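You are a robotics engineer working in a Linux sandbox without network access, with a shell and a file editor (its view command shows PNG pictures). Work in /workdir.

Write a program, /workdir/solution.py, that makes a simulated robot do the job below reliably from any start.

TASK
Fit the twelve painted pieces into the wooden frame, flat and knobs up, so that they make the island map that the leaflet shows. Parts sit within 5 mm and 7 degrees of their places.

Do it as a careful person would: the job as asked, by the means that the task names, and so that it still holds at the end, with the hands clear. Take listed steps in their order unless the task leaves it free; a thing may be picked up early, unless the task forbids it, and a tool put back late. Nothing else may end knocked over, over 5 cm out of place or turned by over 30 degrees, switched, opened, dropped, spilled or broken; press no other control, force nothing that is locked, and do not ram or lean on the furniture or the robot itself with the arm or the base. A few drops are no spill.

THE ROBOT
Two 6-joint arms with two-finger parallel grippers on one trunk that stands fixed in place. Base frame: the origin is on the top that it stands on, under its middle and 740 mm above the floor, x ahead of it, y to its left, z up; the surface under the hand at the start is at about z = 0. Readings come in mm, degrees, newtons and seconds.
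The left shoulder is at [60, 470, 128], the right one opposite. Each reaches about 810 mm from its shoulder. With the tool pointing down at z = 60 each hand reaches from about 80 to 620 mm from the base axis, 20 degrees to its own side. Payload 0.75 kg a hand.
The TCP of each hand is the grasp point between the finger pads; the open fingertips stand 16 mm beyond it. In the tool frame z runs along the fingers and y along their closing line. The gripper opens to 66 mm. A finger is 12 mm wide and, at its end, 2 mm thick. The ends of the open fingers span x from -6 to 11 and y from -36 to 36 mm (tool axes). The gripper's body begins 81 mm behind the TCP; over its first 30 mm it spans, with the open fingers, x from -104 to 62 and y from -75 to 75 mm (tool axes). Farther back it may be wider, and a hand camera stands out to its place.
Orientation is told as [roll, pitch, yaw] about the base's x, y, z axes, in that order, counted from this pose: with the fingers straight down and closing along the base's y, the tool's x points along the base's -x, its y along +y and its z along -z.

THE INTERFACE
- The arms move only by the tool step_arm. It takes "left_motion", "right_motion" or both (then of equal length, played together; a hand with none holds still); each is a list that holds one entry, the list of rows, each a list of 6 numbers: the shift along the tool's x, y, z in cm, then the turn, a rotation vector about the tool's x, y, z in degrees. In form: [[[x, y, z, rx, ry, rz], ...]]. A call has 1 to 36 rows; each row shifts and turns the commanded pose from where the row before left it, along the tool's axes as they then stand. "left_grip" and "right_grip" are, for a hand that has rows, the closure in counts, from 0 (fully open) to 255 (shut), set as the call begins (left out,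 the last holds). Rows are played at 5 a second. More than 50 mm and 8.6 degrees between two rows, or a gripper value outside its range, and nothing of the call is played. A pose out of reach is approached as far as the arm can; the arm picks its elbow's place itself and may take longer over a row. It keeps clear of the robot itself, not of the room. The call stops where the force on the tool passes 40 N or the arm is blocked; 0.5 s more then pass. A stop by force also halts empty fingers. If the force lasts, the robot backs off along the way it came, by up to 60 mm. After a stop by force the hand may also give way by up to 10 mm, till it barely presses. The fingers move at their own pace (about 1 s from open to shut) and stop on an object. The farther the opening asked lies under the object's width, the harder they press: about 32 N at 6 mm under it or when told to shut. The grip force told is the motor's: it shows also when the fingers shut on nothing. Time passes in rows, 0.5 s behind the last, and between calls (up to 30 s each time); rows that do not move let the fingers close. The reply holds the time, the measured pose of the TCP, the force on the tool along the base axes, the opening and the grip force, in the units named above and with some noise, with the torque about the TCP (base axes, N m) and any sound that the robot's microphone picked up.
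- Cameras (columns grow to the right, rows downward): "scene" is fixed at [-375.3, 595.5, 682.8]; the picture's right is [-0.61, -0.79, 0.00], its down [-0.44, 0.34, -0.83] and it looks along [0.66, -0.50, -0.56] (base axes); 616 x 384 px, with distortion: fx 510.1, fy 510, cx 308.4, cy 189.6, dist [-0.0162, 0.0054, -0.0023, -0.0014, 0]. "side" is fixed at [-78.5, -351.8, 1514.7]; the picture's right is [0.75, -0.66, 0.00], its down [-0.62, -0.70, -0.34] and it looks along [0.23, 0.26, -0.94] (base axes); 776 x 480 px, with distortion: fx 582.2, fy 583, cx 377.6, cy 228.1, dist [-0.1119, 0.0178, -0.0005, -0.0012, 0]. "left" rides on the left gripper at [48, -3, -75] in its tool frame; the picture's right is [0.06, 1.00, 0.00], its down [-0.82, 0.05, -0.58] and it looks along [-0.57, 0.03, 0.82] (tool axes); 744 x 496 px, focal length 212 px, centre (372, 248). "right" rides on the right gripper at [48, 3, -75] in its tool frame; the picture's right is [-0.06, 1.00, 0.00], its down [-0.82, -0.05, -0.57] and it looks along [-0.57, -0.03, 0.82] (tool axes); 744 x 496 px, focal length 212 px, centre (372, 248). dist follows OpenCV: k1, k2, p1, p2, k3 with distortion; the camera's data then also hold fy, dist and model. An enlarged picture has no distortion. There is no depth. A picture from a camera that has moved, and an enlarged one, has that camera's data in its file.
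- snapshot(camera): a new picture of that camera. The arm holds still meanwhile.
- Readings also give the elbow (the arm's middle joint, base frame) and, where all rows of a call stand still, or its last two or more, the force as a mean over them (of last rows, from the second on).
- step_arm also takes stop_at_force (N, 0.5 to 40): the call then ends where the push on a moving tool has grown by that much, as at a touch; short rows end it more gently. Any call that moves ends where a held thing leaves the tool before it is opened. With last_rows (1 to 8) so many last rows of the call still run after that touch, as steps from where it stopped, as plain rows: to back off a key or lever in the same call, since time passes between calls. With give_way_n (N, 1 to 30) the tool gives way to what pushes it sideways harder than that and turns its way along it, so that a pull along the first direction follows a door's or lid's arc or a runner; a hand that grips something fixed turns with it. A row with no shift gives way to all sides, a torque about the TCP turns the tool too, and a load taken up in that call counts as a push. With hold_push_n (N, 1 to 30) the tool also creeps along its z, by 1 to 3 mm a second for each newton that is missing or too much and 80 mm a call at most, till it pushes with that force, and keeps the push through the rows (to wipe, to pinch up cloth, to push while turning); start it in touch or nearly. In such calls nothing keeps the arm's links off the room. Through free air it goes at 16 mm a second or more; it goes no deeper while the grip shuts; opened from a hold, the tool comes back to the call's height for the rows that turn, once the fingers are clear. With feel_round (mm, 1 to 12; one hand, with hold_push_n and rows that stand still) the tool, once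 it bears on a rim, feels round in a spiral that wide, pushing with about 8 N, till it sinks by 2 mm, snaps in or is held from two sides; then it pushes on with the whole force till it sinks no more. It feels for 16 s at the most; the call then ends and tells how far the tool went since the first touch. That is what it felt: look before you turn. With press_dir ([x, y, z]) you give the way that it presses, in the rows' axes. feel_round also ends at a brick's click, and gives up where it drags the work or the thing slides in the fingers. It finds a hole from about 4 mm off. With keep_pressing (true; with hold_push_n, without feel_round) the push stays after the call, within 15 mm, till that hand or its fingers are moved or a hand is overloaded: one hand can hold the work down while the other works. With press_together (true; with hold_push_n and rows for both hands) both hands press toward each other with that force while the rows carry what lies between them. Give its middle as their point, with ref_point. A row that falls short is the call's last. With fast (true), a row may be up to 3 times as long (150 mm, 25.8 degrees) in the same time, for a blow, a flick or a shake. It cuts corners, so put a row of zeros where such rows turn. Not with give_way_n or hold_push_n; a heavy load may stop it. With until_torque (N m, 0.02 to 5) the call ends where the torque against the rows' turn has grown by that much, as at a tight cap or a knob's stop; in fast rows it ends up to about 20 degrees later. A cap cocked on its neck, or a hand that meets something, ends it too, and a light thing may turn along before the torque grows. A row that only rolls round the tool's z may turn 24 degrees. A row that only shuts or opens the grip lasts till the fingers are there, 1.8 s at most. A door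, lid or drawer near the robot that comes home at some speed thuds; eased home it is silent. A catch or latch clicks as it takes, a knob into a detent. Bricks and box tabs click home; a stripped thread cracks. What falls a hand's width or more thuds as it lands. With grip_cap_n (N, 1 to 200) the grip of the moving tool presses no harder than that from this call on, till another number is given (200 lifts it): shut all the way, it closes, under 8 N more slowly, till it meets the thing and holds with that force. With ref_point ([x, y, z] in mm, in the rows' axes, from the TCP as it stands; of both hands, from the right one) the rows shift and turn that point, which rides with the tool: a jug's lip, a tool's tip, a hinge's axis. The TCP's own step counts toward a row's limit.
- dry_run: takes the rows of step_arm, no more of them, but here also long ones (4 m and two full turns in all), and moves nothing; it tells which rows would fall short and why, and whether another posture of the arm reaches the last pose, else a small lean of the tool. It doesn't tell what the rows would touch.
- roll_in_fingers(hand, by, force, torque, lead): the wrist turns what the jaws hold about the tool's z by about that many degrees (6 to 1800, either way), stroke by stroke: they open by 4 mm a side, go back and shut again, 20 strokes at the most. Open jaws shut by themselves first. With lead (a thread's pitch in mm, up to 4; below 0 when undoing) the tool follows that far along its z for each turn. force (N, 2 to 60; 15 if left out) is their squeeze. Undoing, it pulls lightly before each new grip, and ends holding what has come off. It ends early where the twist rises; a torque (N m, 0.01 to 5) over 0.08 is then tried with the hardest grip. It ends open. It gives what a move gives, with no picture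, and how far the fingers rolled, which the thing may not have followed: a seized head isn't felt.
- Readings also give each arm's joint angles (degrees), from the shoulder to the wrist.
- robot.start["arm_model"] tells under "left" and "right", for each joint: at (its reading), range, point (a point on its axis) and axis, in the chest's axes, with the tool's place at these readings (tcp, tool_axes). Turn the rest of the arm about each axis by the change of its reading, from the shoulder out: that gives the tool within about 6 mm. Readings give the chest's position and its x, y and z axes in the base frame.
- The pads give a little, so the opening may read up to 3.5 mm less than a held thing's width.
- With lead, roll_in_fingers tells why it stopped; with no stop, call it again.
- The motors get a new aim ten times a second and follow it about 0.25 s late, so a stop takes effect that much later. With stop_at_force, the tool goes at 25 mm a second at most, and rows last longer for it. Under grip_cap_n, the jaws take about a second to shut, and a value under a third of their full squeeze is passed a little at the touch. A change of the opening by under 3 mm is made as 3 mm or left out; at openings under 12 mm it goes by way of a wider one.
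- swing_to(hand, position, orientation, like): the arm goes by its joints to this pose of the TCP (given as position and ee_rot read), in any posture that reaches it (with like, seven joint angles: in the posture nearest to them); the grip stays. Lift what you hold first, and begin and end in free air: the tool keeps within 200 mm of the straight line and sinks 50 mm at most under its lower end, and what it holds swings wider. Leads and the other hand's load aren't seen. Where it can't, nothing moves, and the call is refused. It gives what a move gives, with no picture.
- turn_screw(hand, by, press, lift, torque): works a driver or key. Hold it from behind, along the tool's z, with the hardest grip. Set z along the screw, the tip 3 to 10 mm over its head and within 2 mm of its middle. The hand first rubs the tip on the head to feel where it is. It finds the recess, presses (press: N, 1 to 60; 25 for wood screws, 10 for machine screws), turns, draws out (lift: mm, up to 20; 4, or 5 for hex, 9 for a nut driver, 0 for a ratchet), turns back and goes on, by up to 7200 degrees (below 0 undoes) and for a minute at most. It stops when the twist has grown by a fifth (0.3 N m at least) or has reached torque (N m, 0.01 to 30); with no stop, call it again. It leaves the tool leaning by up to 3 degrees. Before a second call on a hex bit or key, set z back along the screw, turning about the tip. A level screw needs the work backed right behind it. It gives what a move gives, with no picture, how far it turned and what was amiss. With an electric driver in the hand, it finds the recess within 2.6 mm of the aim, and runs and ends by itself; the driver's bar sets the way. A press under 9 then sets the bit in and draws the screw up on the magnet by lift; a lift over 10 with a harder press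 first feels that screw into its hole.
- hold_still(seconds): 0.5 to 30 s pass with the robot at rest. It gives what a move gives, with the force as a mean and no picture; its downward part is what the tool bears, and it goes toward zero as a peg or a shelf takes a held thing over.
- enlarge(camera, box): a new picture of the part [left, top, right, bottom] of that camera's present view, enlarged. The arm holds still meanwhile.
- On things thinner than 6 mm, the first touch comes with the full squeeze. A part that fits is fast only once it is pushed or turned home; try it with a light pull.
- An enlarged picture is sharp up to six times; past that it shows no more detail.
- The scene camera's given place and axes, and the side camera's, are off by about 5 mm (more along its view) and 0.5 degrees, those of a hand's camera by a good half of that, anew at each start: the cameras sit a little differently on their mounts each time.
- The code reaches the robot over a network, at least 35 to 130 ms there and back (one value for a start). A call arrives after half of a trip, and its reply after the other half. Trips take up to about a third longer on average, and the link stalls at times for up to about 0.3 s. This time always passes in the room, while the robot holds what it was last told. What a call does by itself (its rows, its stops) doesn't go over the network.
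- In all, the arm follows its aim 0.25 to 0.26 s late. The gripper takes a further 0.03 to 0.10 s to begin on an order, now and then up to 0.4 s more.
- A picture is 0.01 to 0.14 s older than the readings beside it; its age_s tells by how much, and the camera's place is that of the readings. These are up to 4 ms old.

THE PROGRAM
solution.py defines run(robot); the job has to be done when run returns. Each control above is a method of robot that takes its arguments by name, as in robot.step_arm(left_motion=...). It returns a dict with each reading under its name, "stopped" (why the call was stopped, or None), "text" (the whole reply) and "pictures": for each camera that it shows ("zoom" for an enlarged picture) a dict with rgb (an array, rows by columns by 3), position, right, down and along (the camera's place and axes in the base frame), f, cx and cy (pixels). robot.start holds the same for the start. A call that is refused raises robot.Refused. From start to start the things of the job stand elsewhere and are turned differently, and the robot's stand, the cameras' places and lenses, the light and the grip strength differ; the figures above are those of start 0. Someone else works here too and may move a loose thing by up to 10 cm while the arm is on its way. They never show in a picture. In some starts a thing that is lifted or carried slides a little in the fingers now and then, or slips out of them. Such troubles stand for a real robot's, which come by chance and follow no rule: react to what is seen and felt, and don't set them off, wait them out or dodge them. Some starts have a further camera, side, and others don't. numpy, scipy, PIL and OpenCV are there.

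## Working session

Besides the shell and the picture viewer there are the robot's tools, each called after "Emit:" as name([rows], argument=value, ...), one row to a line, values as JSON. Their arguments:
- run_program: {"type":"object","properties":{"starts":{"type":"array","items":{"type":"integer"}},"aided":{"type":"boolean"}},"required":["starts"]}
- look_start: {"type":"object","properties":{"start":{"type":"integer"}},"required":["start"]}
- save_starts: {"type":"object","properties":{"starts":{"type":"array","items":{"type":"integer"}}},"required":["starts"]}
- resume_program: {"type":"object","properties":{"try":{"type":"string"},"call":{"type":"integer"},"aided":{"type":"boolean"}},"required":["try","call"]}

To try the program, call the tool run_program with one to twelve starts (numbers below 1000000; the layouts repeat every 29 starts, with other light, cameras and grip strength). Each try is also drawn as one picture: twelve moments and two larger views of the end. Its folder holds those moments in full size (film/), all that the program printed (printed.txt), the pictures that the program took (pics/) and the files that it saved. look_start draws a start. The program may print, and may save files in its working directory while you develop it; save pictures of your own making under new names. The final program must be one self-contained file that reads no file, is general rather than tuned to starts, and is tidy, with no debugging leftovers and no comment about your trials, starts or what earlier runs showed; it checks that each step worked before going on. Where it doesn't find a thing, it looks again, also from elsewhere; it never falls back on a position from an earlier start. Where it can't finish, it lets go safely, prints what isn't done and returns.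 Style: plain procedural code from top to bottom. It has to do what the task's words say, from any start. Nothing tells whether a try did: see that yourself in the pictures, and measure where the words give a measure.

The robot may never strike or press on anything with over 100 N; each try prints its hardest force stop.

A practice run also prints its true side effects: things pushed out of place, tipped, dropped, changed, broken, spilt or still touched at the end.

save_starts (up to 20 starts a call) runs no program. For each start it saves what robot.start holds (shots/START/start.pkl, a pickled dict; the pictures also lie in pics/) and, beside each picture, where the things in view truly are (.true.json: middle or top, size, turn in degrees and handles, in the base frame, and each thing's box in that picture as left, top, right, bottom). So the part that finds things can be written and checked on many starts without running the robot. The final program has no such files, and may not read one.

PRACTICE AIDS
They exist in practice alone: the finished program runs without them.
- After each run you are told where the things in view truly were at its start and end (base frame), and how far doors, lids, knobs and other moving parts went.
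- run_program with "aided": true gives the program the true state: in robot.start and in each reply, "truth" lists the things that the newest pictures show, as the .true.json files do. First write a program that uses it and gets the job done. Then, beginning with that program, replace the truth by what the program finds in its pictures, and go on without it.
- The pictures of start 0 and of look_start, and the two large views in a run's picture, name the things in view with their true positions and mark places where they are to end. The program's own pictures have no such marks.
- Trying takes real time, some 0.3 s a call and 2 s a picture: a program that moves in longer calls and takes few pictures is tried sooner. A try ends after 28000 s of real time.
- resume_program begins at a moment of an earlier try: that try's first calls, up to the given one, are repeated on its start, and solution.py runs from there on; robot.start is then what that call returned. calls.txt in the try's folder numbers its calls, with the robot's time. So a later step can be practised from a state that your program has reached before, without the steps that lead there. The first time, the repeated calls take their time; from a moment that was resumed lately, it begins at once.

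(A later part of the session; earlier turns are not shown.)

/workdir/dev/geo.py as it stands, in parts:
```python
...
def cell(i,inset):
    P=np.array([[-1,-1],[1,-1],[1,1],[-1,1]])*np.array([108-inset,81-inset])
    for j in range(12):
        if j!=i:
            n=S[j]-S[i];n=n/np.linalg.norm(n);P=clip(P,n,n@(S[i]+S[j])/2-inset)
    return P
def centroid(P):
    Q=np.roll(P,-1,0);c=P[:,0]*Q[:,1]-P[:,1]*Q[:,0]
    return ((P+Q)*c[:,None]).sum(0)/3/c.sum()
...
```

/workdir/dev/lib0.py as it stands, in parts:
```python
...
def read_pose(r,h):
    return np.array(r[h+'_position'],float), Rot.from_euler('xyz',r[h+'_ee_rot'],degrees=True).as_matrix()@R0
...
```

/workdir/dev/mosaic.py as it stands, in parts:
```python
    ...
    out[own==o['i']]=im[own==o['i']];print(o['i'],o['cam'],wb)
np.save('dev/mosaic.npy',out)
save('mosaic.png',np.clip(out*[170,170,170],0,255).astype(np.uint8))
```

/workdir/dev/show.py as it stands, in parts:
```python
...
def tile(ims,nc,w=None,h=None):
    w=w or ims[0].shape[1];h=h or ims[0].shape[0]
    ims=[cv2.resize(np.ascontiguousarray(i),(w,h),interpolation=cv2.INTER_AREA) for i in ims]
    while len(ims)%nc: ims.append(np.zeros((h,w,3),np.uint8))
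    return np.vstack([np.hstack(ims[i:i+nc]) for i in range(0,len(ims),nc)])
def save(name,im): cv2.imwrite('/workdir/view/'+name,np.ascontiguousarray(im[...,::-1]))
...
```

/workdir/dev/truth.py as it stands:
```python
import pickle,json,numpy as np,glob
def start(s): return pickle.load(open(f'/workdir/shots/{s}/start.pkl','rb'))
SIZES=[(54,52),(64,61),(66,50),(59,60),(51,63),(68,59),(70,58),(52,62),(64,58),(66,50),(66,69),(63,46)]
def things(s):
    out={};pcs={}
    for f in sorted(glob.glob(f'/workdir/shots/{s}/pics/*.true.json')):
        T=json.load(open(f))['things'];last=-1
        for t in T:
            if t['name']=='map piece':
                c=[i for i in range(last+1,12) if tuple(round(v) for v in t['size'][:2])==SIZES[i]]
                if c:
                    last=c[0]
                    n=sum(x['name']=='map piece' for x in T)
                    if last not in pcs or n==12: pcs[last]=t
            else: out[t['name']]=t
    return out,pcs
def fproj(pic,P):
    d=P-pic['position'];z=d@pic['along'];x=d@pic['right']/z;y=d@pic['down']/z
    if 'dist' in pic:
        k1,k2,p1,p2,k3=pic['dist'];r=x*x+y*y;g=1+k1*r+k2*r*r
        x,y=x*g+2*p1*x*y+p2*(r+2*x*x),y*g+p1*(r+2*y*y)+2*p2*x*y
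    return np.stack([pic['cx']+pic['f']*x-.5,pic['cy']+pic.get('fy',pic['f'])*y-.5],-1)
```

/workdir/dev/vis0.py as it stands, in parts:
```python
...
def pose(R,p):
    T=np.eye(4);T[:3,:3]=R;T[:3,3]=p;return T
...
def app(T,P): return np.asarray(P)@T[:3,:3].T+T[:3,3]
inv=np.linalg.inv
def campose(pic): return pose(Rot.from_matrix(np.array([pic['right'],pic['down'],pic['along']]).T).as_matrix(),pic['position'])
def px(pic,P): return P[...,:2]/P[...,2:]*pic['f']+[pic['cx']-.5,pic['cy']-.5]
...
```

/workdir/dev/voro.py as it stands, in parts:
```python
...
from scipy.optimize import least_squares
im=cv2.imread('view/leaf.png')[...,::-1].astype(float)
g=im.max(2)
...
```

View /workdir/view/z.jpg

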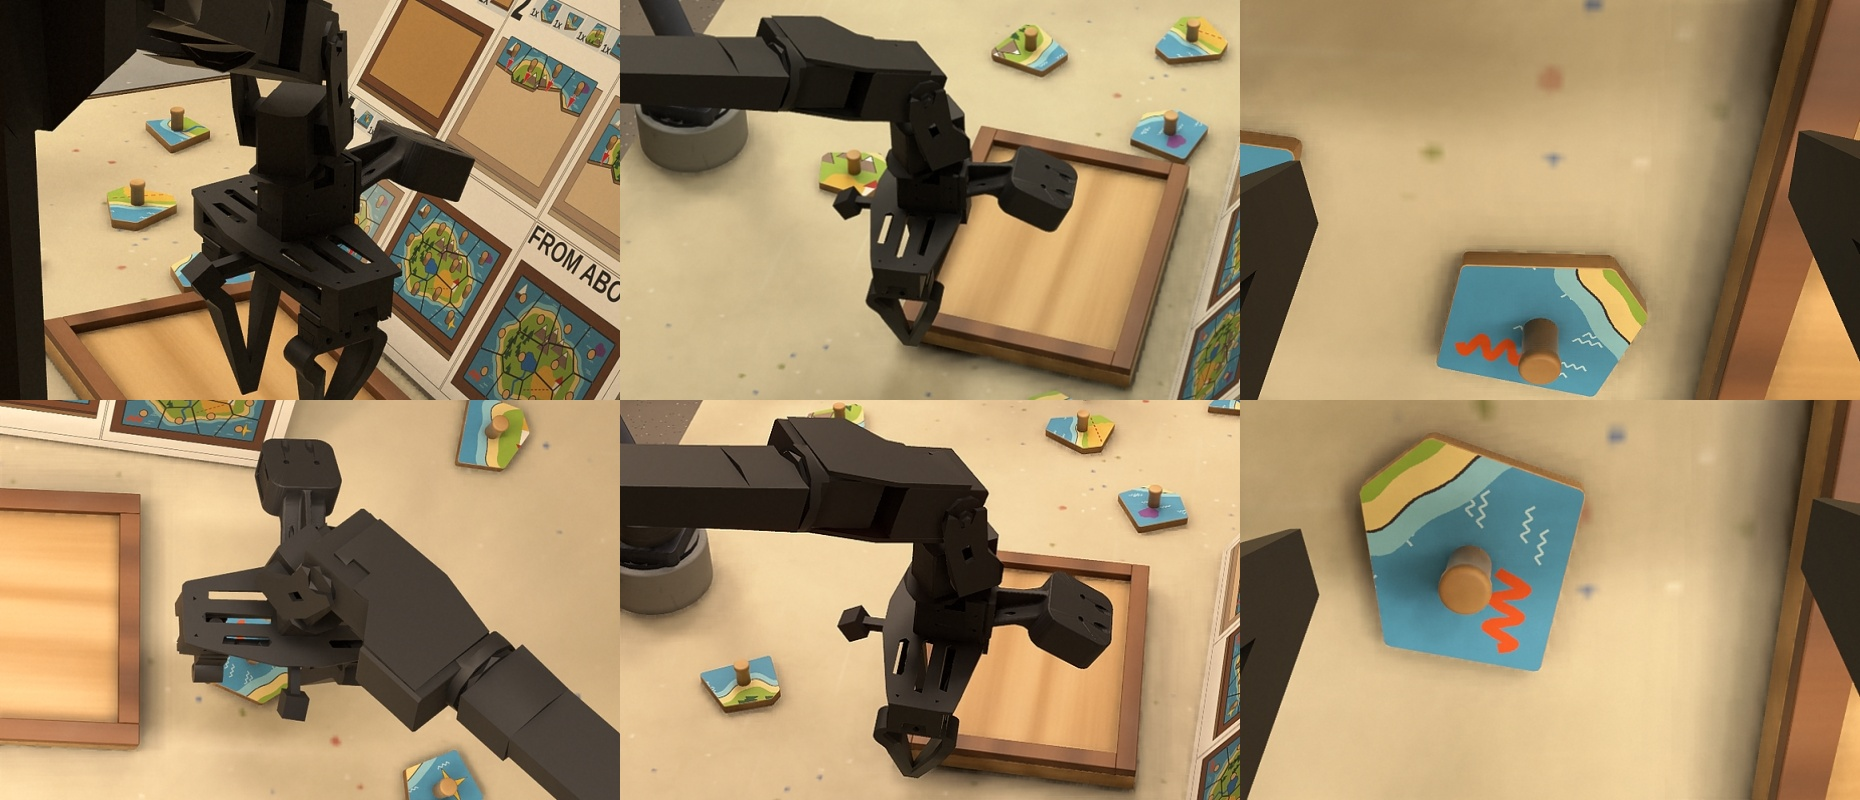

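```bash
cd /workdir && cat > dev/cmap.py <<'E'
import sys;sys.path.insert(0,'dev')
from show import *
import geo
from scipy.ndimage import distance_transform_edt as edt
M=cv2.GaussianBlur(np.load('dev/mosaic.npy'),(0,0),1.5)
c=np.log(M+.04);F=np.stack([c[...,0]-c[...,1],c[...,2]-c[...,1],c[...,1]*.35],-1)
S={'~':[(40,60),(700,40),(1050,300),(100,760),(700,940),(1250,500),(420,60)],'-':[(520,70),(1200,560),(440,890),(130,385)],'.':[(520,120),(1150,640),(280,680),(1040,290)],
'"':[(420,260),(1070,420),(600,420),(700,680),(480,760)],'^':[(362,340),(430,420),(325,600),(430,685)],'A':[(545,290),(900,350),(670,240)],'=':[(800,500),(760,600),(950,640),(1187,850)],
'o':[(600,530),(560,480)],'*':[(110,100),(1000,550),(545,228)],'r':[(80,155),(985,490),(85,870),(130,870)],'p':[(1190,100)]}
P=np.array([F[y,x] for k in S for x,y in S[k]]);K=np.array([i for i,k in enumerate(S) for _ in S[k]])
lab=K[np.argmin([((F-p)**2).sum(2) for p in P],0)]
U,V=np.meshgrid(np.arange(-108,108,1/6)+1/12,np.arange(81,-81,-1/6)-1/12)
D=np.sort([np.hypot(U-s[0],V-s[1]) for s in geo.S],0)
bad=(D[1]-D[0]<2)|(np.abs(U)>106.5)|(np.abs(V)>79.5)|(M.sum(2)<.05)
for i in range(12):
    k=geo.centroid(geo.cell(i,.5));bad|=np.hypot(U-k[0],V-k[1])<9.5
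idx=edt(bad,return_indices=True,return_distances=False);lab2=lab[idx[0],idx[1]]
for i,k in enumerate(S): print(k,np.median(F[(lab==i)&~bad],0).round(2),(lab==i).mean().round(3))
keys=list(S)
rows=[''.join(keys[np.bincount(lab2[r*18:r*18+18,c*18:c*18+18].ravel()).argmax()] for c in range(72)) for r in range(54)]
print('\n'.join(rows));open('dev/paint.txt','w').write('\n'.join(rows))
E
python3 dev/cmap.py
python3 -c "
import sys;sys.path.insert(0,'dev')
from show import *
L=pickle.load(open('runs/006_start0/log.pkl','rb'))
for n,pts in ((0,dict(floor=(560,100),floor2=(500,60),rim=(385,100),rim2=(560,198),table=(250,80),fing=(100,300),fing2=(650,290))),(1,dict(floor=(560,50),rim=(560,115),wall=(560,100),table=(200,150),white=(330,200),white2=(400,345),sea=(340,260)))):
    im=cv2.GaussianBlur(L[n]['pic']['rgb'].astype(np.float32),(0,0),1);t=im[pts['table'][1],pts['table'][0]]
    for k,(x,y) in pts.items():
        c=np.log(im[y,x]/t+.04);print(k,im[y,x].round(),(im[y,x]/t).round(2),np.round([c[0]-c[1],c[2]-c[1]],2))
"
```

```text
~ [-0.56  0.34 -0.05] 0.383
- [-0.35  0.22  0.02] 0.119
. [ 0.04 -0.24  0.05] 0.13
" [-0.2  -0.65 -0.01] 0.195
^ [-0.53 -0.24 -0.21] 0.016
A [ 0.11  0.04 -0.13] 0.046
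= [ 0.13 -0.62 -0.02] 0.052
o [-0.57  0.54 -0.13] 0.017
* [-0.05  0.13  0.09] 0.023
r [ 0.86 -0.28 -0.33] 0.012
p [ 0.36  0.59 -0.24] 0.007
~~~~~~~~~~~~~~~~~~~~~~~~~~~~~~~~~~~~~~~~~~~~~~~~~~~~~~~~~~~~~~~~~~~~~~~~
~~~~~~~~~~~~~~~~~~~~~~~~~~~~~~~~~~~~~~~~~~~~~~~~~~~~~~~~~~~~~~~~~~~~~~~~
~~~~~~*~~~~~~~~~~~~~~~~~~~~---~~~~~~~~~~~~~~~~~~~~~~---~~~~~~~~~~~~~~~~~
~~~~~**~~~~~~~~~~~~~~~~~~--------~~~~~~~~~~~~~~~~~~~~~-~~~~~~~~~pp~~~~~~
~~~~~***~~~~~~~~~~~~~~-------------~~~~~~~~~-~~~~~~~~~~~~~~~~~~pppppp~~~
~~~~****~~~~~~~~~-----------....-----~~~~~~~**~~~~~~~~~~~~~~~~~pppppp~~~
~~~~****~~~~~~~~---------.........-----~~~~AAA~~~~~~~~~~~~~~~~~pppppp~~~
~~~~r-**~~~~~~~-----.................------~**~~~~~~~~~~~~---~~pppppp~~~
~~rrrrrr~~~~~~---..........""""""".....----~~~~~~~~~~~~~~~~~~-~ppp~~~~~~
~~~rrr-A-~~~~----........."""""""""".A..---~~~~~~~~~~~~~~~~~~~~---~~~~~~
~~~~~~-A--~~~---...."""".."""""""""""*...---~~~~--~~~~~~~~~~~~~---~~~~~~
~~~~~~~~~~~~---...."""""""""""*"""""**A...------------~~~~~~~~~~--~~~~~~
~~~~~~~~~~~~---..."""""""""""**""""AAAAA"..**-....-------~~~~~~~~~~~~~~~
~~~~~~~~~~~---...""""""""""""AAA"""AAAAA"".**...~~~~~------~~~~~~~~~~~~~
~~~~~~~~~~~---..."""""""""""AAAAA"AAAAAAA"AAAA"""~~~~~..----~~~~~~~~~~~~
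~~~~~~~~~~~--..."""""""""""AAAAAA"AAAAAAAAAAAA"""*"""~~...---~~~~~~~~~~~
~~~~~~~~~~~--..."""""""""""AAAAAAAA**A""AAAAAAA"***""""...----~~~----~~~
~~~~~~~~~~~--.."""""^"""^"AAAAAAAAAAAA""AAAAAAAAAAAA""""...----~~~~~~~~~
~~~~~~~~~~---..""""^^""^^^""""""""AAAA"""""""""AAAAA"""""....----~~~~~~~
~~~~~~~~~---...""""^^""^^^"""""""AAAAAA""""""""AAAAAA"""""....----~~~~~~
~~~~~~~----...""""""^""^^"""""""AAAAAAAA"""""""AAAAAA"""""""....---~~~~~
~~~~~~----..."""^^""^""^^"""""""AAAAAAAA"""""""AAAAAAA"""""""....--~~~~~
~~~~~~---...""""""""^^"^"""""""""""""""""""""""A""""""""""""""...--~~~~~
~~~~~--A...""""""^""""^^^"""""""""""""""""""""="""""""""""""""...--~~~~~
~~~~~~.....""""""^"""""""""""""""""""""""""""===""""""""""""""...---~~~~
~~~~~A~....""""^^^"""^"""""""oooo"""""""""======""""""rr""""""...---~~~~
~~~~~~~~..."""^^^^^""^^"""""oooooooo"""""========""""rrr""""""..=---~~~~
~~~~~~~-...""""^^"""""^^""""ooooooooo""""===========rrrrr"""""..=---~~~~
~~~~~~~--..."""^^"""""^^^""ooooooooooo""=============****"""""".=---~~~~
~~~~~~---..."""^^^""""^^^^"ooooooooooo""=============****"""""""----~~~~
~~~~~~~---..."""""^"""""""""oooooooooo"==============****""""""..---~~~~
~~~~~~~~---..."""^^^"""""""""oooooooo""==============****"""""...---~~~~
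~~~~~~~~~---..""^^^""""""""""oooooo""""=================="""""...---~~~~
~~~~~~~~~---.."""^^""""""""""""""o"""""=================="""""...---~~~~
~~~~~~~~~---.."""""""""""""""""""o""""""=================""""""..---~~~~
~~~~~~~-----..."""""""^""""""""""o""""""================="""""....--~~~~
~~~~-~~~~~--....""""""^^""""""""oo"""""""==============="""""....---~~~~
~~~~~~~~~~----....""""^^^"""""""o"""""""""===========""""""".....---~~~~
~~~~~~~~~~~----....""""^^""""""o""""""""r""======""""""""......-----~~~~
~~~~~~~~~~~~----..."""""""""""o"""""""r"""""===="""""".......-----~~~~~~
~~~~~~~~~~~~~~---...""""""""""o""""""""""""""=="..........------~~~~~~~~
~~~~~~~~~~~~~~~---...."""""""""o""""""""""""..-.....----------~~~~~~~~~~
~~~~~~~~~~~~~~~----....""""""""o"""""""~~....--------------~~~~~~~~~~~~~
~~~~~~~~~~~~~~~~----....""""""""o"""".~~~~~~~-------~~~---~~~~~~~~~~~~~~
~~~~~~~~~~~~~~~~-----...."""""""oo....~----------~~~~~~~~~~~~~~~~=~~~~~~
~~~~~~~~~A~~~~~~~~~---...."""""ooo...----------~~~~~~~~~~~~~~~~~~==~~~~~
~~~~~~~~AAr~~~~~~~~~---......"-o--------~~~~~~~~~~~---~~~~~~~~~====~~~~~
~~~~r~~rAAr~~~~~~~~~~---.....-~-------~~~~~~~~~~~~~~~~~~~~~~~~~=======~~
~~~rrrrrrrr~~~~~~~~~~---------~----~~~~~~~~~~~~~~~~~~~~~~~~~~~~~===~~~~~
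~~rrrrrrrr~~~~---~~~~~~-------~~~~~~~~~~~~~~~~~~~~~~~~~~~~~~~~~~~==~~~~~
~~rr~rr~rr~~~~~~~~~~~~~~----~~~~~~~~~~~~~~~~~~~~~~~--~~~~~~~~~~~~=~~~~~~
~~~~~~~~~~~~~~~~~~~~~~~~~~~~~~~~~~~~~~~~~~~~~~~~~~~~~~~~~~~~~~~~~~~~~~~~
~~~~~~~~~~~~~~~~~~~~~~~~~~~~~~~~~~~~~~~~~~~~~~~~~~~~~~~~~~~~~~~~~~~~~~~A
~~~~~~~~~~~~~~~~~~~~~~~~~~~~~~~~~~~~~~~~~~~~~~~~~~~~~~~~~~~~~~~~~~~~~~AA
floor [231. 175. 112.] [1.29 1.19 1.07] [ 0.08 -0.11]
floor2 [212. 154.  97.] [1.19 1.05 0.92] [ 0.12 -0.13]
rim [133.  88.  62.] [0.74 0.6  0.59] [ 0.21 -0.01]
rim2 [147.  91.  55.] [0.83 0.62 0.53] [ 0.28 -0.15]
table [178. 147. 105.] [1. 1. 1.] [0. 0.]
fing [39. 31. 22.] [0.22 0.21 0.21] [ 0.02 -0.01]
fing2 [27. 21. 13.] [0.15 0.14 0.13] [ 0.07 -0.08]
floor [225. 166. 102.] [1.18 1.04 0.88] [ 0.12 -0.16]
rim [152. 105.  61.] [0.8  0.66 0.53] [ 0.18 -0.21]
wall [212. 151.  89.] [1.11 0.95 0.77] [ 0.15 -0.21]
table [191. 159. 116.] [1. 1. 1.] [0. 0.]
white [201. 170. 137.] [1.05 1.07 1.18] [-0.02  0.09]
white2 [190. 143.  99.] [0.99 0.9  0.85] [ 0.09 -0.05]
sea [114.  90.  45.] [0.59 0.57 0.38] [ 0.05 -0.36]
```

```bash
cd /workdir && df -h . | tail -1 && cat > dev/cmap.py <<'E'
import sys;sys.path.insert(0,'dev')
from show import *
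import geo
from scipy.ndimage import distance_transform_edt as edt
im=cv2.imread('view/leaf.png')[...,::-1].astype(np.float32)
im=cv2.GaussianBlur(im,(0,0),1.5)
c=np.log(im+6);F=np.stack([c[...,0]-c[...,1],c[...,2]-c[...,1],c[...,1]*.6],-1)
S={'~':[(140,150),(800,140),(1150,380),(150,700),(750,1030),(1360,600),(1350,1030),(350,150)],'-':[(620,175),(1305,600),(570,990),(225,520),(850,910)],'.':[(640,220),(1250,720),(350,710),(1130,390),(560,940),(280,520)],
'"':[(520,380),(1170,540),(700,520),(770,760),(580,860),(1190,720)],'^':[(465,440),(527,520),(428,700),(530,780)],'A':[(645,390),(1000,460),(775,350)],'=':[(900,600),(860,700),(1050,740),(1287,950)],
'o':[(700,630),(660,580)],'*':[(210,205),(1095,650),(645,330)],'r':[(180,258),(1085,590),(180,965),(235,965)],'p':[(1290,200)]}
P=np.array([F[y,x] for k in S for x,y in S[k]]);K=np.array([i for i,k in enumerate(S) for _ in S[k]])
lab=K[np.argmin([((F-p)**2).sum(2) for p in P],0)]
U,V=np.meshgrid(np.arange(-108,108,1/6)+1/12,np.arange(81,-81,-1/6)-1/12)
lab=lab[np.round((97.49-V*161.063/162)*6).astype(int),np.round((124.479+U*215.208/216)*6).astype(int)]
D=np.sort([np.hypot(U-s[0],V-s[1]) for s in geo.S],0)
bad=(D[1]-D[0]<3.5)|(np.abs(U)>105.5)|(np.abs(V)>78.5)
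for i in range(12):
    k=geo.centroid(geo.cell(i,.5));bad|=np.hypot(U-k[0],V-k[1])<8.2
good=np.zeros_like(bad)
for i in range(len(S)): good|=cv2.morphologyEx(((lab==i)&~bad).astype(np.uint8),cv2.MORPH_OPEN,np.ones((8,8),np.uint8))>0
idx=edt(~good,return_indices=True,return_distances=False);lab2=lab[idx[0],idx[1]]
keys=list(S)
rows=[''.join(keys[np.bincount(lab2[r*18:r*18+18,c*18:c*18+18].ravel()).argmax()] for c in range(72)) for r in range(54)]
print('\n'.join(rows));open('dev/paint.txt','w').write('\n'.join(rows))
E
python3 dev/cmap.py
cat > dev/tips.py <<'E'
import sys;sys.path.insert(0,'dev')
from show import *
from vis0 import *
from lib0 import read_pose
from truth import *
np.set_printoptions(linewidth=200,suppress=True,precision=2)
out={'left':[],'right':[]}
for s in range(29):
    d=start(s)
    for h in out:
        pic=d['pictures'][h];p,R=read_pose(d,h);M=inv(pose(R,p))@campose(pic)
        g=cv2.resize(pic['rgb'][...,0].astype(np.float32),None,fx=4,fy=4,interpolation=cv2.INTER_CUBIC)
        r=[]
        for sg in(-1,1):
            u=px(pic,app(inv(M),[6,sg*33,16]));x0,y0=((u-25)*4).astype(int);w=g[y0:y0+200,x0:x0+200]
            lo,hi=np.percentile(w,[5,70]);yy,xx=np.nonzero(w<(lo+hi)/2);k=np.argmax(-.83*yy-sg*.55*xx)
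            r+=list((np.array([xx[k]+x0,yy[k]+y0])+.5)/4-.5-u)
        out[h].append(r+[pic['f'],*M[:3,3]])
for h in out:
    a=np.array(out[h]);ok=(np.abs(a[:,:4])<20).all(1)&(np.abs(a[:,1]-a[:,3])<5);print(h,ok.sum(),a[ok].mean(0),a[ok].std(0),(a[ok,2]-a[ok,0]).std())
E
python3 dev/tips.py
```

```text
/dev/vda        252G  2.2G   79G   3% /
~~~~~~~~~~~~~~~~~~~~~~~~~~~~~~~~~~~~~~~~~~~~~~~~~~~~~~~~~~~~~~~~~~~~~~~~
~~~~~~~~~~~~~~~~~~~~~~~~~~~~~~~~~~~~~~~~~~~~~~~~~~~~~~~~~~~~~~~~~~~~~~~~
~~~~~~*~~~~~~~~~~~~~~~~~~~~~--~~~~~~~~~~~~~~~~~~~~~~~~~~~~~~~~~~~~~~~~~~
~~~~~**~~~~~~~~~~~~~~~~~~~-------~~~~~~~~~~~~~~~~~~~~~~~~~~~~~~~pp~~~~~~
~~~~~***~~~~~~~~~~~~~~-------------~~~~~~~~~~~~~~~~~~~~~~~~~~~~pppppp~~~
~~~~****~~~~~~~~~----------......----~~~~~~~~~~~~~~~~~~~~~~~~~~pppppp~~~
~~~~****~~~~~~~~--------...........----~~~~~~~~~~~~~~~~~~~~~~~~pppppp~~~
~~~~rr**~~~~~~~-----.................------~~~~~~~~~~~~~~~~~~~~pppppp~~~
~~rrrrrr~~~~~~---..........""""""".....----~~~~~~~~~~~~~~~~~~~~ppp~~~~~~
~~~rrrr~~~~~~~---.........."""""""""....---~~~~~~~~~~~~~~~~~~~~~~~~~~~~~
~~~~~~~~~~~~~---...."""".."""""""""""*...--~~~~~~~~~~~~~~~~~~~~~~~~~~~~~
~~~~~~~~~~~~~--A..."""""""""""*"""""***...-----------~~~~~~~~~~~~~~~~~~~
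~~~~~~~~~~~~---..."""""""""""**""""AAAAA"..**....~------~~~~~~~~~~~~~~~~
~~~~~~~~~~~~--...""""""""""""AAA"""AAAAA"".**........------~~~~~~~~~~~~~
~~~~~~~~~~~---..."""""""""""AAAAA"AAAAAAA"AAAA"""........--~~~~~~~~~~~~~
~~~~~~~~~~~--..."""""""""""AAAAAAAAAAAAAAAAAAAA""*""".....--~~~~~~~~~~~~
~~~~~~~~~~~--..""""""""""""AAAAAAAA*AAA""AAAAAA""**"""""...-~~~~~~~~~~~~
~~~~~~~~~~~--.."""""^"""^"AAAAAAAAAAAA""AAAAAAAAAAAA""""....-~-~~~~~~~~~
~~~~~~~~~~---...""""^"""^^""""""""AAAAA"AAAAAAAAAAAA"""""....----~~~~~~~
~~~~~~~~~---...."""^^""^^^""""""""AAAAA""""""""AAAAAA"""""......--~~~~~~
~~~~~~~~---...."""""^""^^^""""""AAAAAAAA"""""""AAAAAA""""""".....--~~~~~
~~~~~~~---....""^"""^^"^^^""""""AAAAAAAA"""""""AAAAAAA"""""""....--~~~~~
~~~~~~---...""""^"""^^"^^""""""""""""""""""""""A""""""""""""""...---~~~~
~~~~~~--...""""""""""""^^"""""""""""""""""""""""""""""""""""""...---~~~~
~~~~~~--...""""""^""""""""""""""""""""""""""""="""""""""""""""...---~~~~
~~~~~~--...""""^^^^""^"""""""oooo""""""""""=====""""""rr""""""...---~~~~
~~~~~~~~..."""^^^^^""^^""""""oooooo"""""""=======""""rrrr"""""...---~~~~
~~~~~~~-..."""^^^""""^^^""""oooooooooo"""==========="rrrr"""""...---~~~~
~~~~~~~--..."""^^^""""^^^""ooooooooooo""=============**rr""""""..---~~~~
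~~~~~~~--..."""^^^""""^^^^"ooooooooooo""=============****"""""""----~~~~
~~~~~~~---..."""^^^^""""""""oooooooooo""....=========****""""""..--~~~~~
~~~~~~~~---...""^^^^"""""""""oooooooo~=========....=.****"""""...--~~~~~
~~~~~~~~~--...""^^^""""""""""ooooo"""""===============**="""""...--~~~~~
~~~~~~~~~---.."""^^""""""""""""""o"""""=================="""""...---~~~~
~~~~~~~~~~--...""""""""""""""""""o""""""=================""""""...--~~~~
~~~~~~~~~~--..."""""""^""""""""""o""""""================""""""....--~~~~
~~~~~~~~~~--....""""""^^""""""""^o~""""""===============""""""....--~~~~
~~~~~~~~~~---...."""""^^^"""""""""""""""""============"""""".....---~~~~
~~~~~~~~~~~----..."""""^^""""""o"""""""""""======"""""""""......A~-~~~~~
~~~~~~~~~~~~----..."""""""""""o"""""""""""""====""""""".......---~~~~~~~
~~~~~~~~~~~~~~---...""""""""""o""""""""""""""=="".........AA~-~~~~~~~~~~
~~~~~~~~~~~~~~~--...."""""""""oo"""""""""""""..........A.---~~~~~~~~~~~~
~~~~~~~~~~~~~~~---.....""""""""o""""""".......--..-----~~--~~~~~~~~~~~~~
~~~~~~~~~~~~~~~~----....""""""""o""""........-------~~~~~~~~~~~~~~~~~~~~
~~~~~~~~~~~~~~~~~----...."""""""oo......----------~~~~~~~~~~~~~~~==~~~~~
~~~~~~~~~~~~~~~~~~----....""""""o.....-----~~~-~~~~~~~~~~~~~~~~~~==~~~~~
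~~~~~~~~~~~~~~~~~~~~---......."oo..-----~~~~~~~~~~~~~~~~~~~~~~~~===~~~~~
~~~~r~~r~~r~~~~~~~~~~---.....---------~~~~~~~~~~~~~~~~~~~~~~~~~=======~~
~~~rrrrrrrr~~~~~~~~~~~---------~---~~~~~~~~~~~~~~~~~~~~~~~~~~~~~~==~~~~~
~~rrrrrrrr~~~~~~~~~~~~~--------~~~~~~~~~~~~~~~~~~~~~~~~~~~~~~~~~~==~~~~~
~~rr~rr~rr~~~~~~~~~~~~~~----~~~~~~~~~~~~~~~~~~~~~~~~~~~~~~~~~~~~~~~~~~~~
~~~~~~~~~~~~~~~~~~~~~~~~~~~~~~~~~~~~~~~~~~~~~~~~~~~~~~~~~~~~~~~~~~~~~~~~
~~~~~~~~~~~~~~~~~~~~~~~~~~~~~~~~~~~~~~~~~~~~~~~~~~~~~~~~~~~~~~~~~~~~~~~~
~~~~~~~~~~~~~~~~~~~~~~~~~~~~~~~~~~~~~~~~~~~~~~~~~~~~~~~~~~~~~~~~~~~~~~~~
left 4 [ -3.87  -8.44   2.47  -7.38 212.2   48.05  -2.9  -74.99] [2.64 3.61 5.67 3.12 0.   0.45 0.19 0.12] 4.893528981146318
right 2 [ -4.28  -4.26  -5.38  -4.58 212.2   47.25   2.36 -75.14] [0.68 0.44 0.23 0.96 0.   0.23 0.01 0.1 ] 0.908365239223599
```

```bash
cd /workdir && python3 -c "
import sys;sys.path.insert(0,'dev')
from show import *
from vis0 import *
from lib0 import read_pose
from truth import *
ims=[]
for s in range(12):
    d=start(s)
    for h in ('left','right'):
        pic=d['pictures'][h];p,R=read_pose(d,h);M=inv(pose(R,p))@campose(pic)
        im=cv2.resize(pic['rgb'][160:270,260:484],None,fx=2,fy=2)
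        for sg in(-1,1):
            u=px(pic,app(inv(M),[6,sg*33,16]));cv2.circle(im,tuple(((u-[260,160])*2).astype(int)),2,(255,0,0),-1)
        print(s,h,M[:3,3].round(1),pic['f'],Rot.from_matrix(M[:3,:3]).as_euler('xyz',degrees=True).round(2),d[h+'_finger_gap'])
        ims.append(im)
save('z.jpg',tile(ims,4))
"
```

```text
0 left [ 47.6  -2.5 -75. ] 212.2 [-3.517e+01  2.000e-02  8.665e+01] 65.9
0 right [ 47.9   2.5 -75.2] 212.2 [-3.512e+01  6.000e-02  9.347e+01] 65.9
1 left [ 47.8  -2.9 -75.2] 212.2 [-35.11  -0.12  86.63] 66.1
1 right [ 47.5   2.8 -75.1] 212.2 [-3.519e+01 -4.000e-02  9.354e+01] 66.1
2 left [ 47.8  -2.  -75. ] 212.2 [-3.506e+01 -4.000e-02  8.664e+01] 65.9
2 right [ 47.9   2.3 -75.4] 212.2 [-3.503e+01 -5.000e-02  9.353e+01] 65.9
3 left [ 48.5  -2.5 -75.1] 212.2 [-3.505e+01 -4.000e-02  8.654e+01] 65.9
3 right [ 47.5   2.1 -75.3] 212.2 [-35.09  -0.    93.38] 65.9
4 left [ 47.6  -3.3 -75. ] 212.2 [-3.507e+01  2.000e-02  8.656e+01] 66.0
4 right [ 47.    3.1 -75.5] 212.2 [-34.98   0.    93.38] 66.0
5 left [ 48.2  -3.  -75. ] 212.2 [-3.510e+01  8.000e-02  8.668e+01] 66.0
5 right [ 47.    2.4 -75.2] 212.2 [-3.508e+01  8.000e-02  9.352e+01] 66.0
6 left [ 48.4  -2.8 -74.8] 212.2 [-3.520e+01  6.000e-02  8.667e+01] 66.0
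6 right [ 47.2   2.6 -75.2] 212.2 [-3.518e+01  8.000e-02  9.346e+01] 66.0
7 left [ 48.4  -2.9 -75.3] 212.2 [-3.519e+01  1.000e-02  8.646e+01] 66.1
7 right [ 47.5   2.3 -75. ] 212.2 [-3.519e+01  6.000e-02  9.330e+01] 66.1
8 left [ 47.8  -3.7 -75.1] 212.2 [-3.502e+01 -6.000e-02  8.668e+01] 65.9
8 right [ 47.4   3.  -75.4] 212.2 [-3.499e+01 -8.000e-02  9.355e+01] 65.9
9 left [ 48.3  -3.3 -74.9] 212.2 [-35.15   0.15  86.61] 66.0
9 right [ 47.1   2.6 -75.5] 212.2 [-35.09   0.12  93.44] 66.0
10 left [ 48.2  -2.4 -74.8] 212.2 [-3.504e+01 -8.000e-02  8.658e+01] 65.9
10 right [ 47.4   2.6 -75.4] 212.2 [-3.509e+01 -8.000e-02  9.344e+01] 65.9
11 left [ 47.6  -2.7 -75.1] 212.2 [-3.510e+01  2.000e-02  8.651e+01] 65.9
11 right [ 48.    2.8 -75.6] 212.2 [-3.511e+01  6.000e-02  9.346e+01] 65.9
```

View /workdir/view/z.jpg

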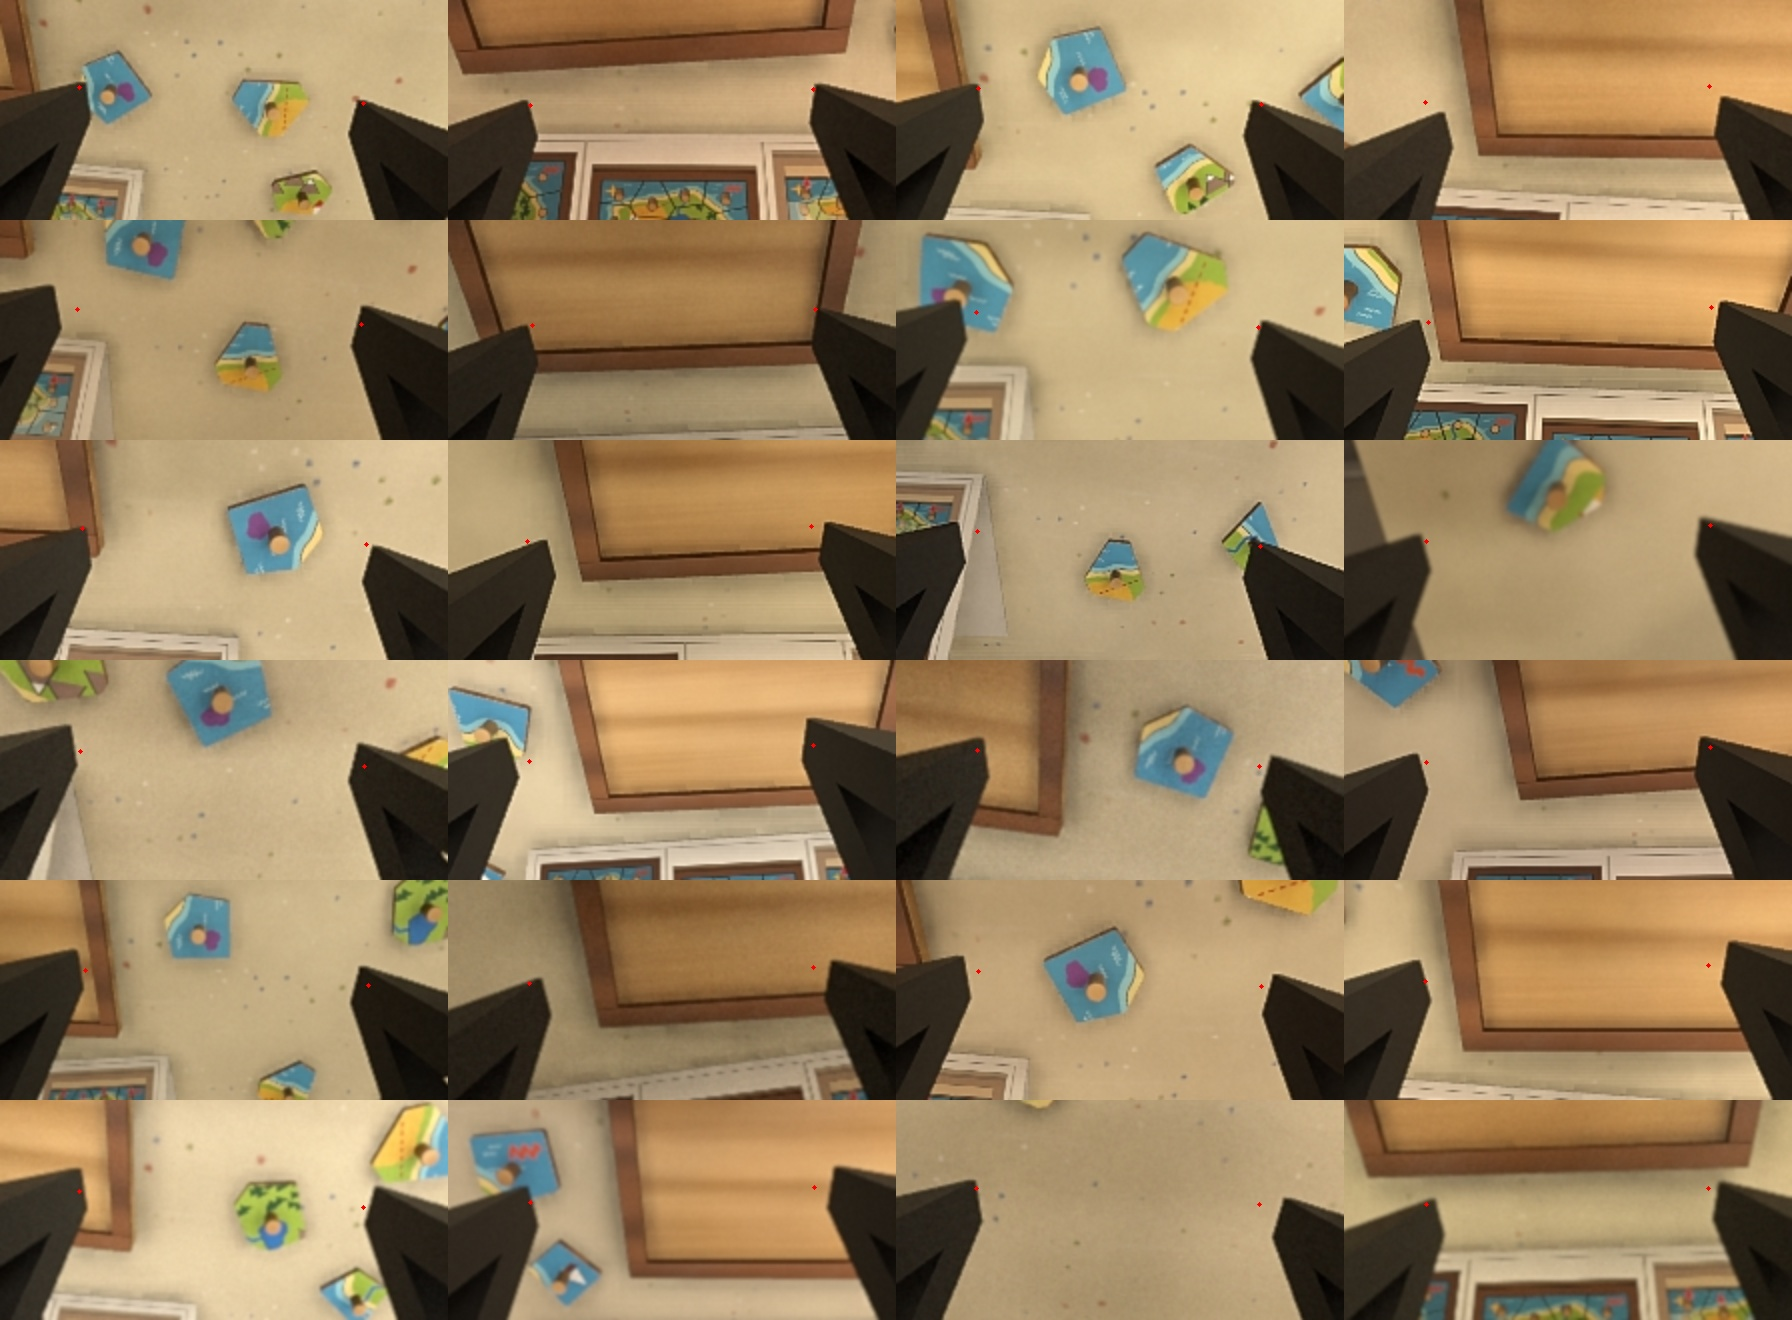

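```bash
cd /workdir && python3 -c "
import sys;sys.path.insert(0,'dev')
from show import *
from vis0 import *
from lib0 import read_pose
np.set_printoptions(linewidth=200,suppress=True,precision=2)
for run in ('006_start0','007_start0','008_start1'):
  L=pickle.load(open(f'runs/{run}/log.pkl','rb'))
  for h in('left','right'):
    A=[]
    for l in L:
        if l.get('cam')==h and 'pic' in l:
            p,R=read_pose(l['read'],h);M=inv(pose(R,p))@campose(l['pic']);A.append([*M[:3,3],*Rot.from_matrix(M[:3,:3]).as_euler('xyz',degrees=True)])
    if A: A=np.array(A);print(run,h,len(A),A.mean(0),A.std(0));print(A[:6])
"
sed -i 's/lo,hi=np.percentile(w,\[5,70\]);yy,xx=np.nonzero(w<(lo+hi)\/2)/m=cv2.morphologyEx((w<68).astype(np.uint8),cv2.MORPH_OPEN,np.ones((7,7),np.uint8));yy,xx=np.nonzero(m)/; s/np.abs(a\[:,1\]-a\[:,3\])<5/np.abs(a[:,1]-a[:,3])<4/' dev/tips.py; python3 dev/tips.py
```

```text
006_start0 left 18 [ 47.69  -2.16 -74.9  -35.14   0.02  86.6 ] [0.17 0.18 0.29 0.04 0.03 0.03]
[[ 47.84  -2.24 -75.05 -35.15   0.04  86.61]
 [ 47.84  -2.24 -75.05 -35.15   0.04  86.61]
 [ 48.03  -2.07 -75.43 -35.17   0.05  86.61]
 [ 47.55  -2.11 -75.16 -35.13   0.03  86.68]
 [ 47.55  -2.11 -75.06 -35.13   0.03  86.68]
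 [ 47.85  -2.13 -74.91 -35.1    0.08  86.54]]
006_start0 right 24 [ 47.82   2.43 -75.13 -35.18   0.03  93.46] [0.29 0.2  0.21 0.09 0.04 0.08]
[[ 48.39   2.41 -75.01 -35.13   0.04  93.49]
 [ 47.9    2.62 -75.33 -35.26   0.05  93.54]
 [ 47.25   2.18 -75.18 -35.29   0.01  93.34]
 [ 47.25   2.18 -75.18 -35.36   0.01  93.3 ]
 [ 47.25   2.28 -75.18 -35.38   0.02  93.27]
 [ 47.45   2.18 -75.07 -35.39   0.03  93.26]]
007_start0 left 130 [ 47.9   -2.31 -75.02 -35.12   0.03  86.63] [0.21 0.24 0.17 0.03 0.03 0.03]
[[ 47.59  -2.24 -74.89 -35.12  -0.02  86.65]
 [ 48.42  -2.37 -75.55 -35.09  -0.01  86.6 ]
 [ 48.2   -3.17 -74.85 -35.08   0.01  86.62]
 [ 48.48  -2.78 -75.27 -35.14  -0.02  86.6 ]
 [ 47.39  -2.2  -74.93 -35.16  -0.02  86.64]
 [ 47.95  -2.54 -74.9  -35.13   0.04  86.6 ]]
007_start0 right 130 [ 47.95   2.76 -75.33 -35.13  -0.    93.49] [0.18 0.2  0.16 0.03 0.03 0.03]
[[ 47.54   2.58 -75.43 -35.16   0.05  93.47]
 [ 47.74   3.22 -75.33 -35.13  -0.05  93.56]
 [ 48.31   2.54 -75.35 -35.09   0.01  93.49]
 [ 47.88   2.47 -75.4  -35.14   0.03  93.46]
 [ 47.84   3.4  -75.36 -35.14  -0.08  93.51]
 [ 48.47   3.29 -75.13 -35.11  -0.04  93.49]]
left 25 [ -3.19  -6.27   1.97  -5.13 212.2   47.78  -2.8  -75.04] [5.2  4.26 4.74 4.04 0.   0.48 0.56 0.15] 5.558342816545744
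right 24 [ -1.34  -3.84   1.99  -4.17 212.2   47.54   2.74 -75.27] [5.26 4.7  6.25 5.01 0.   0.39 0.31 0.15] 5.3450746784799295
```

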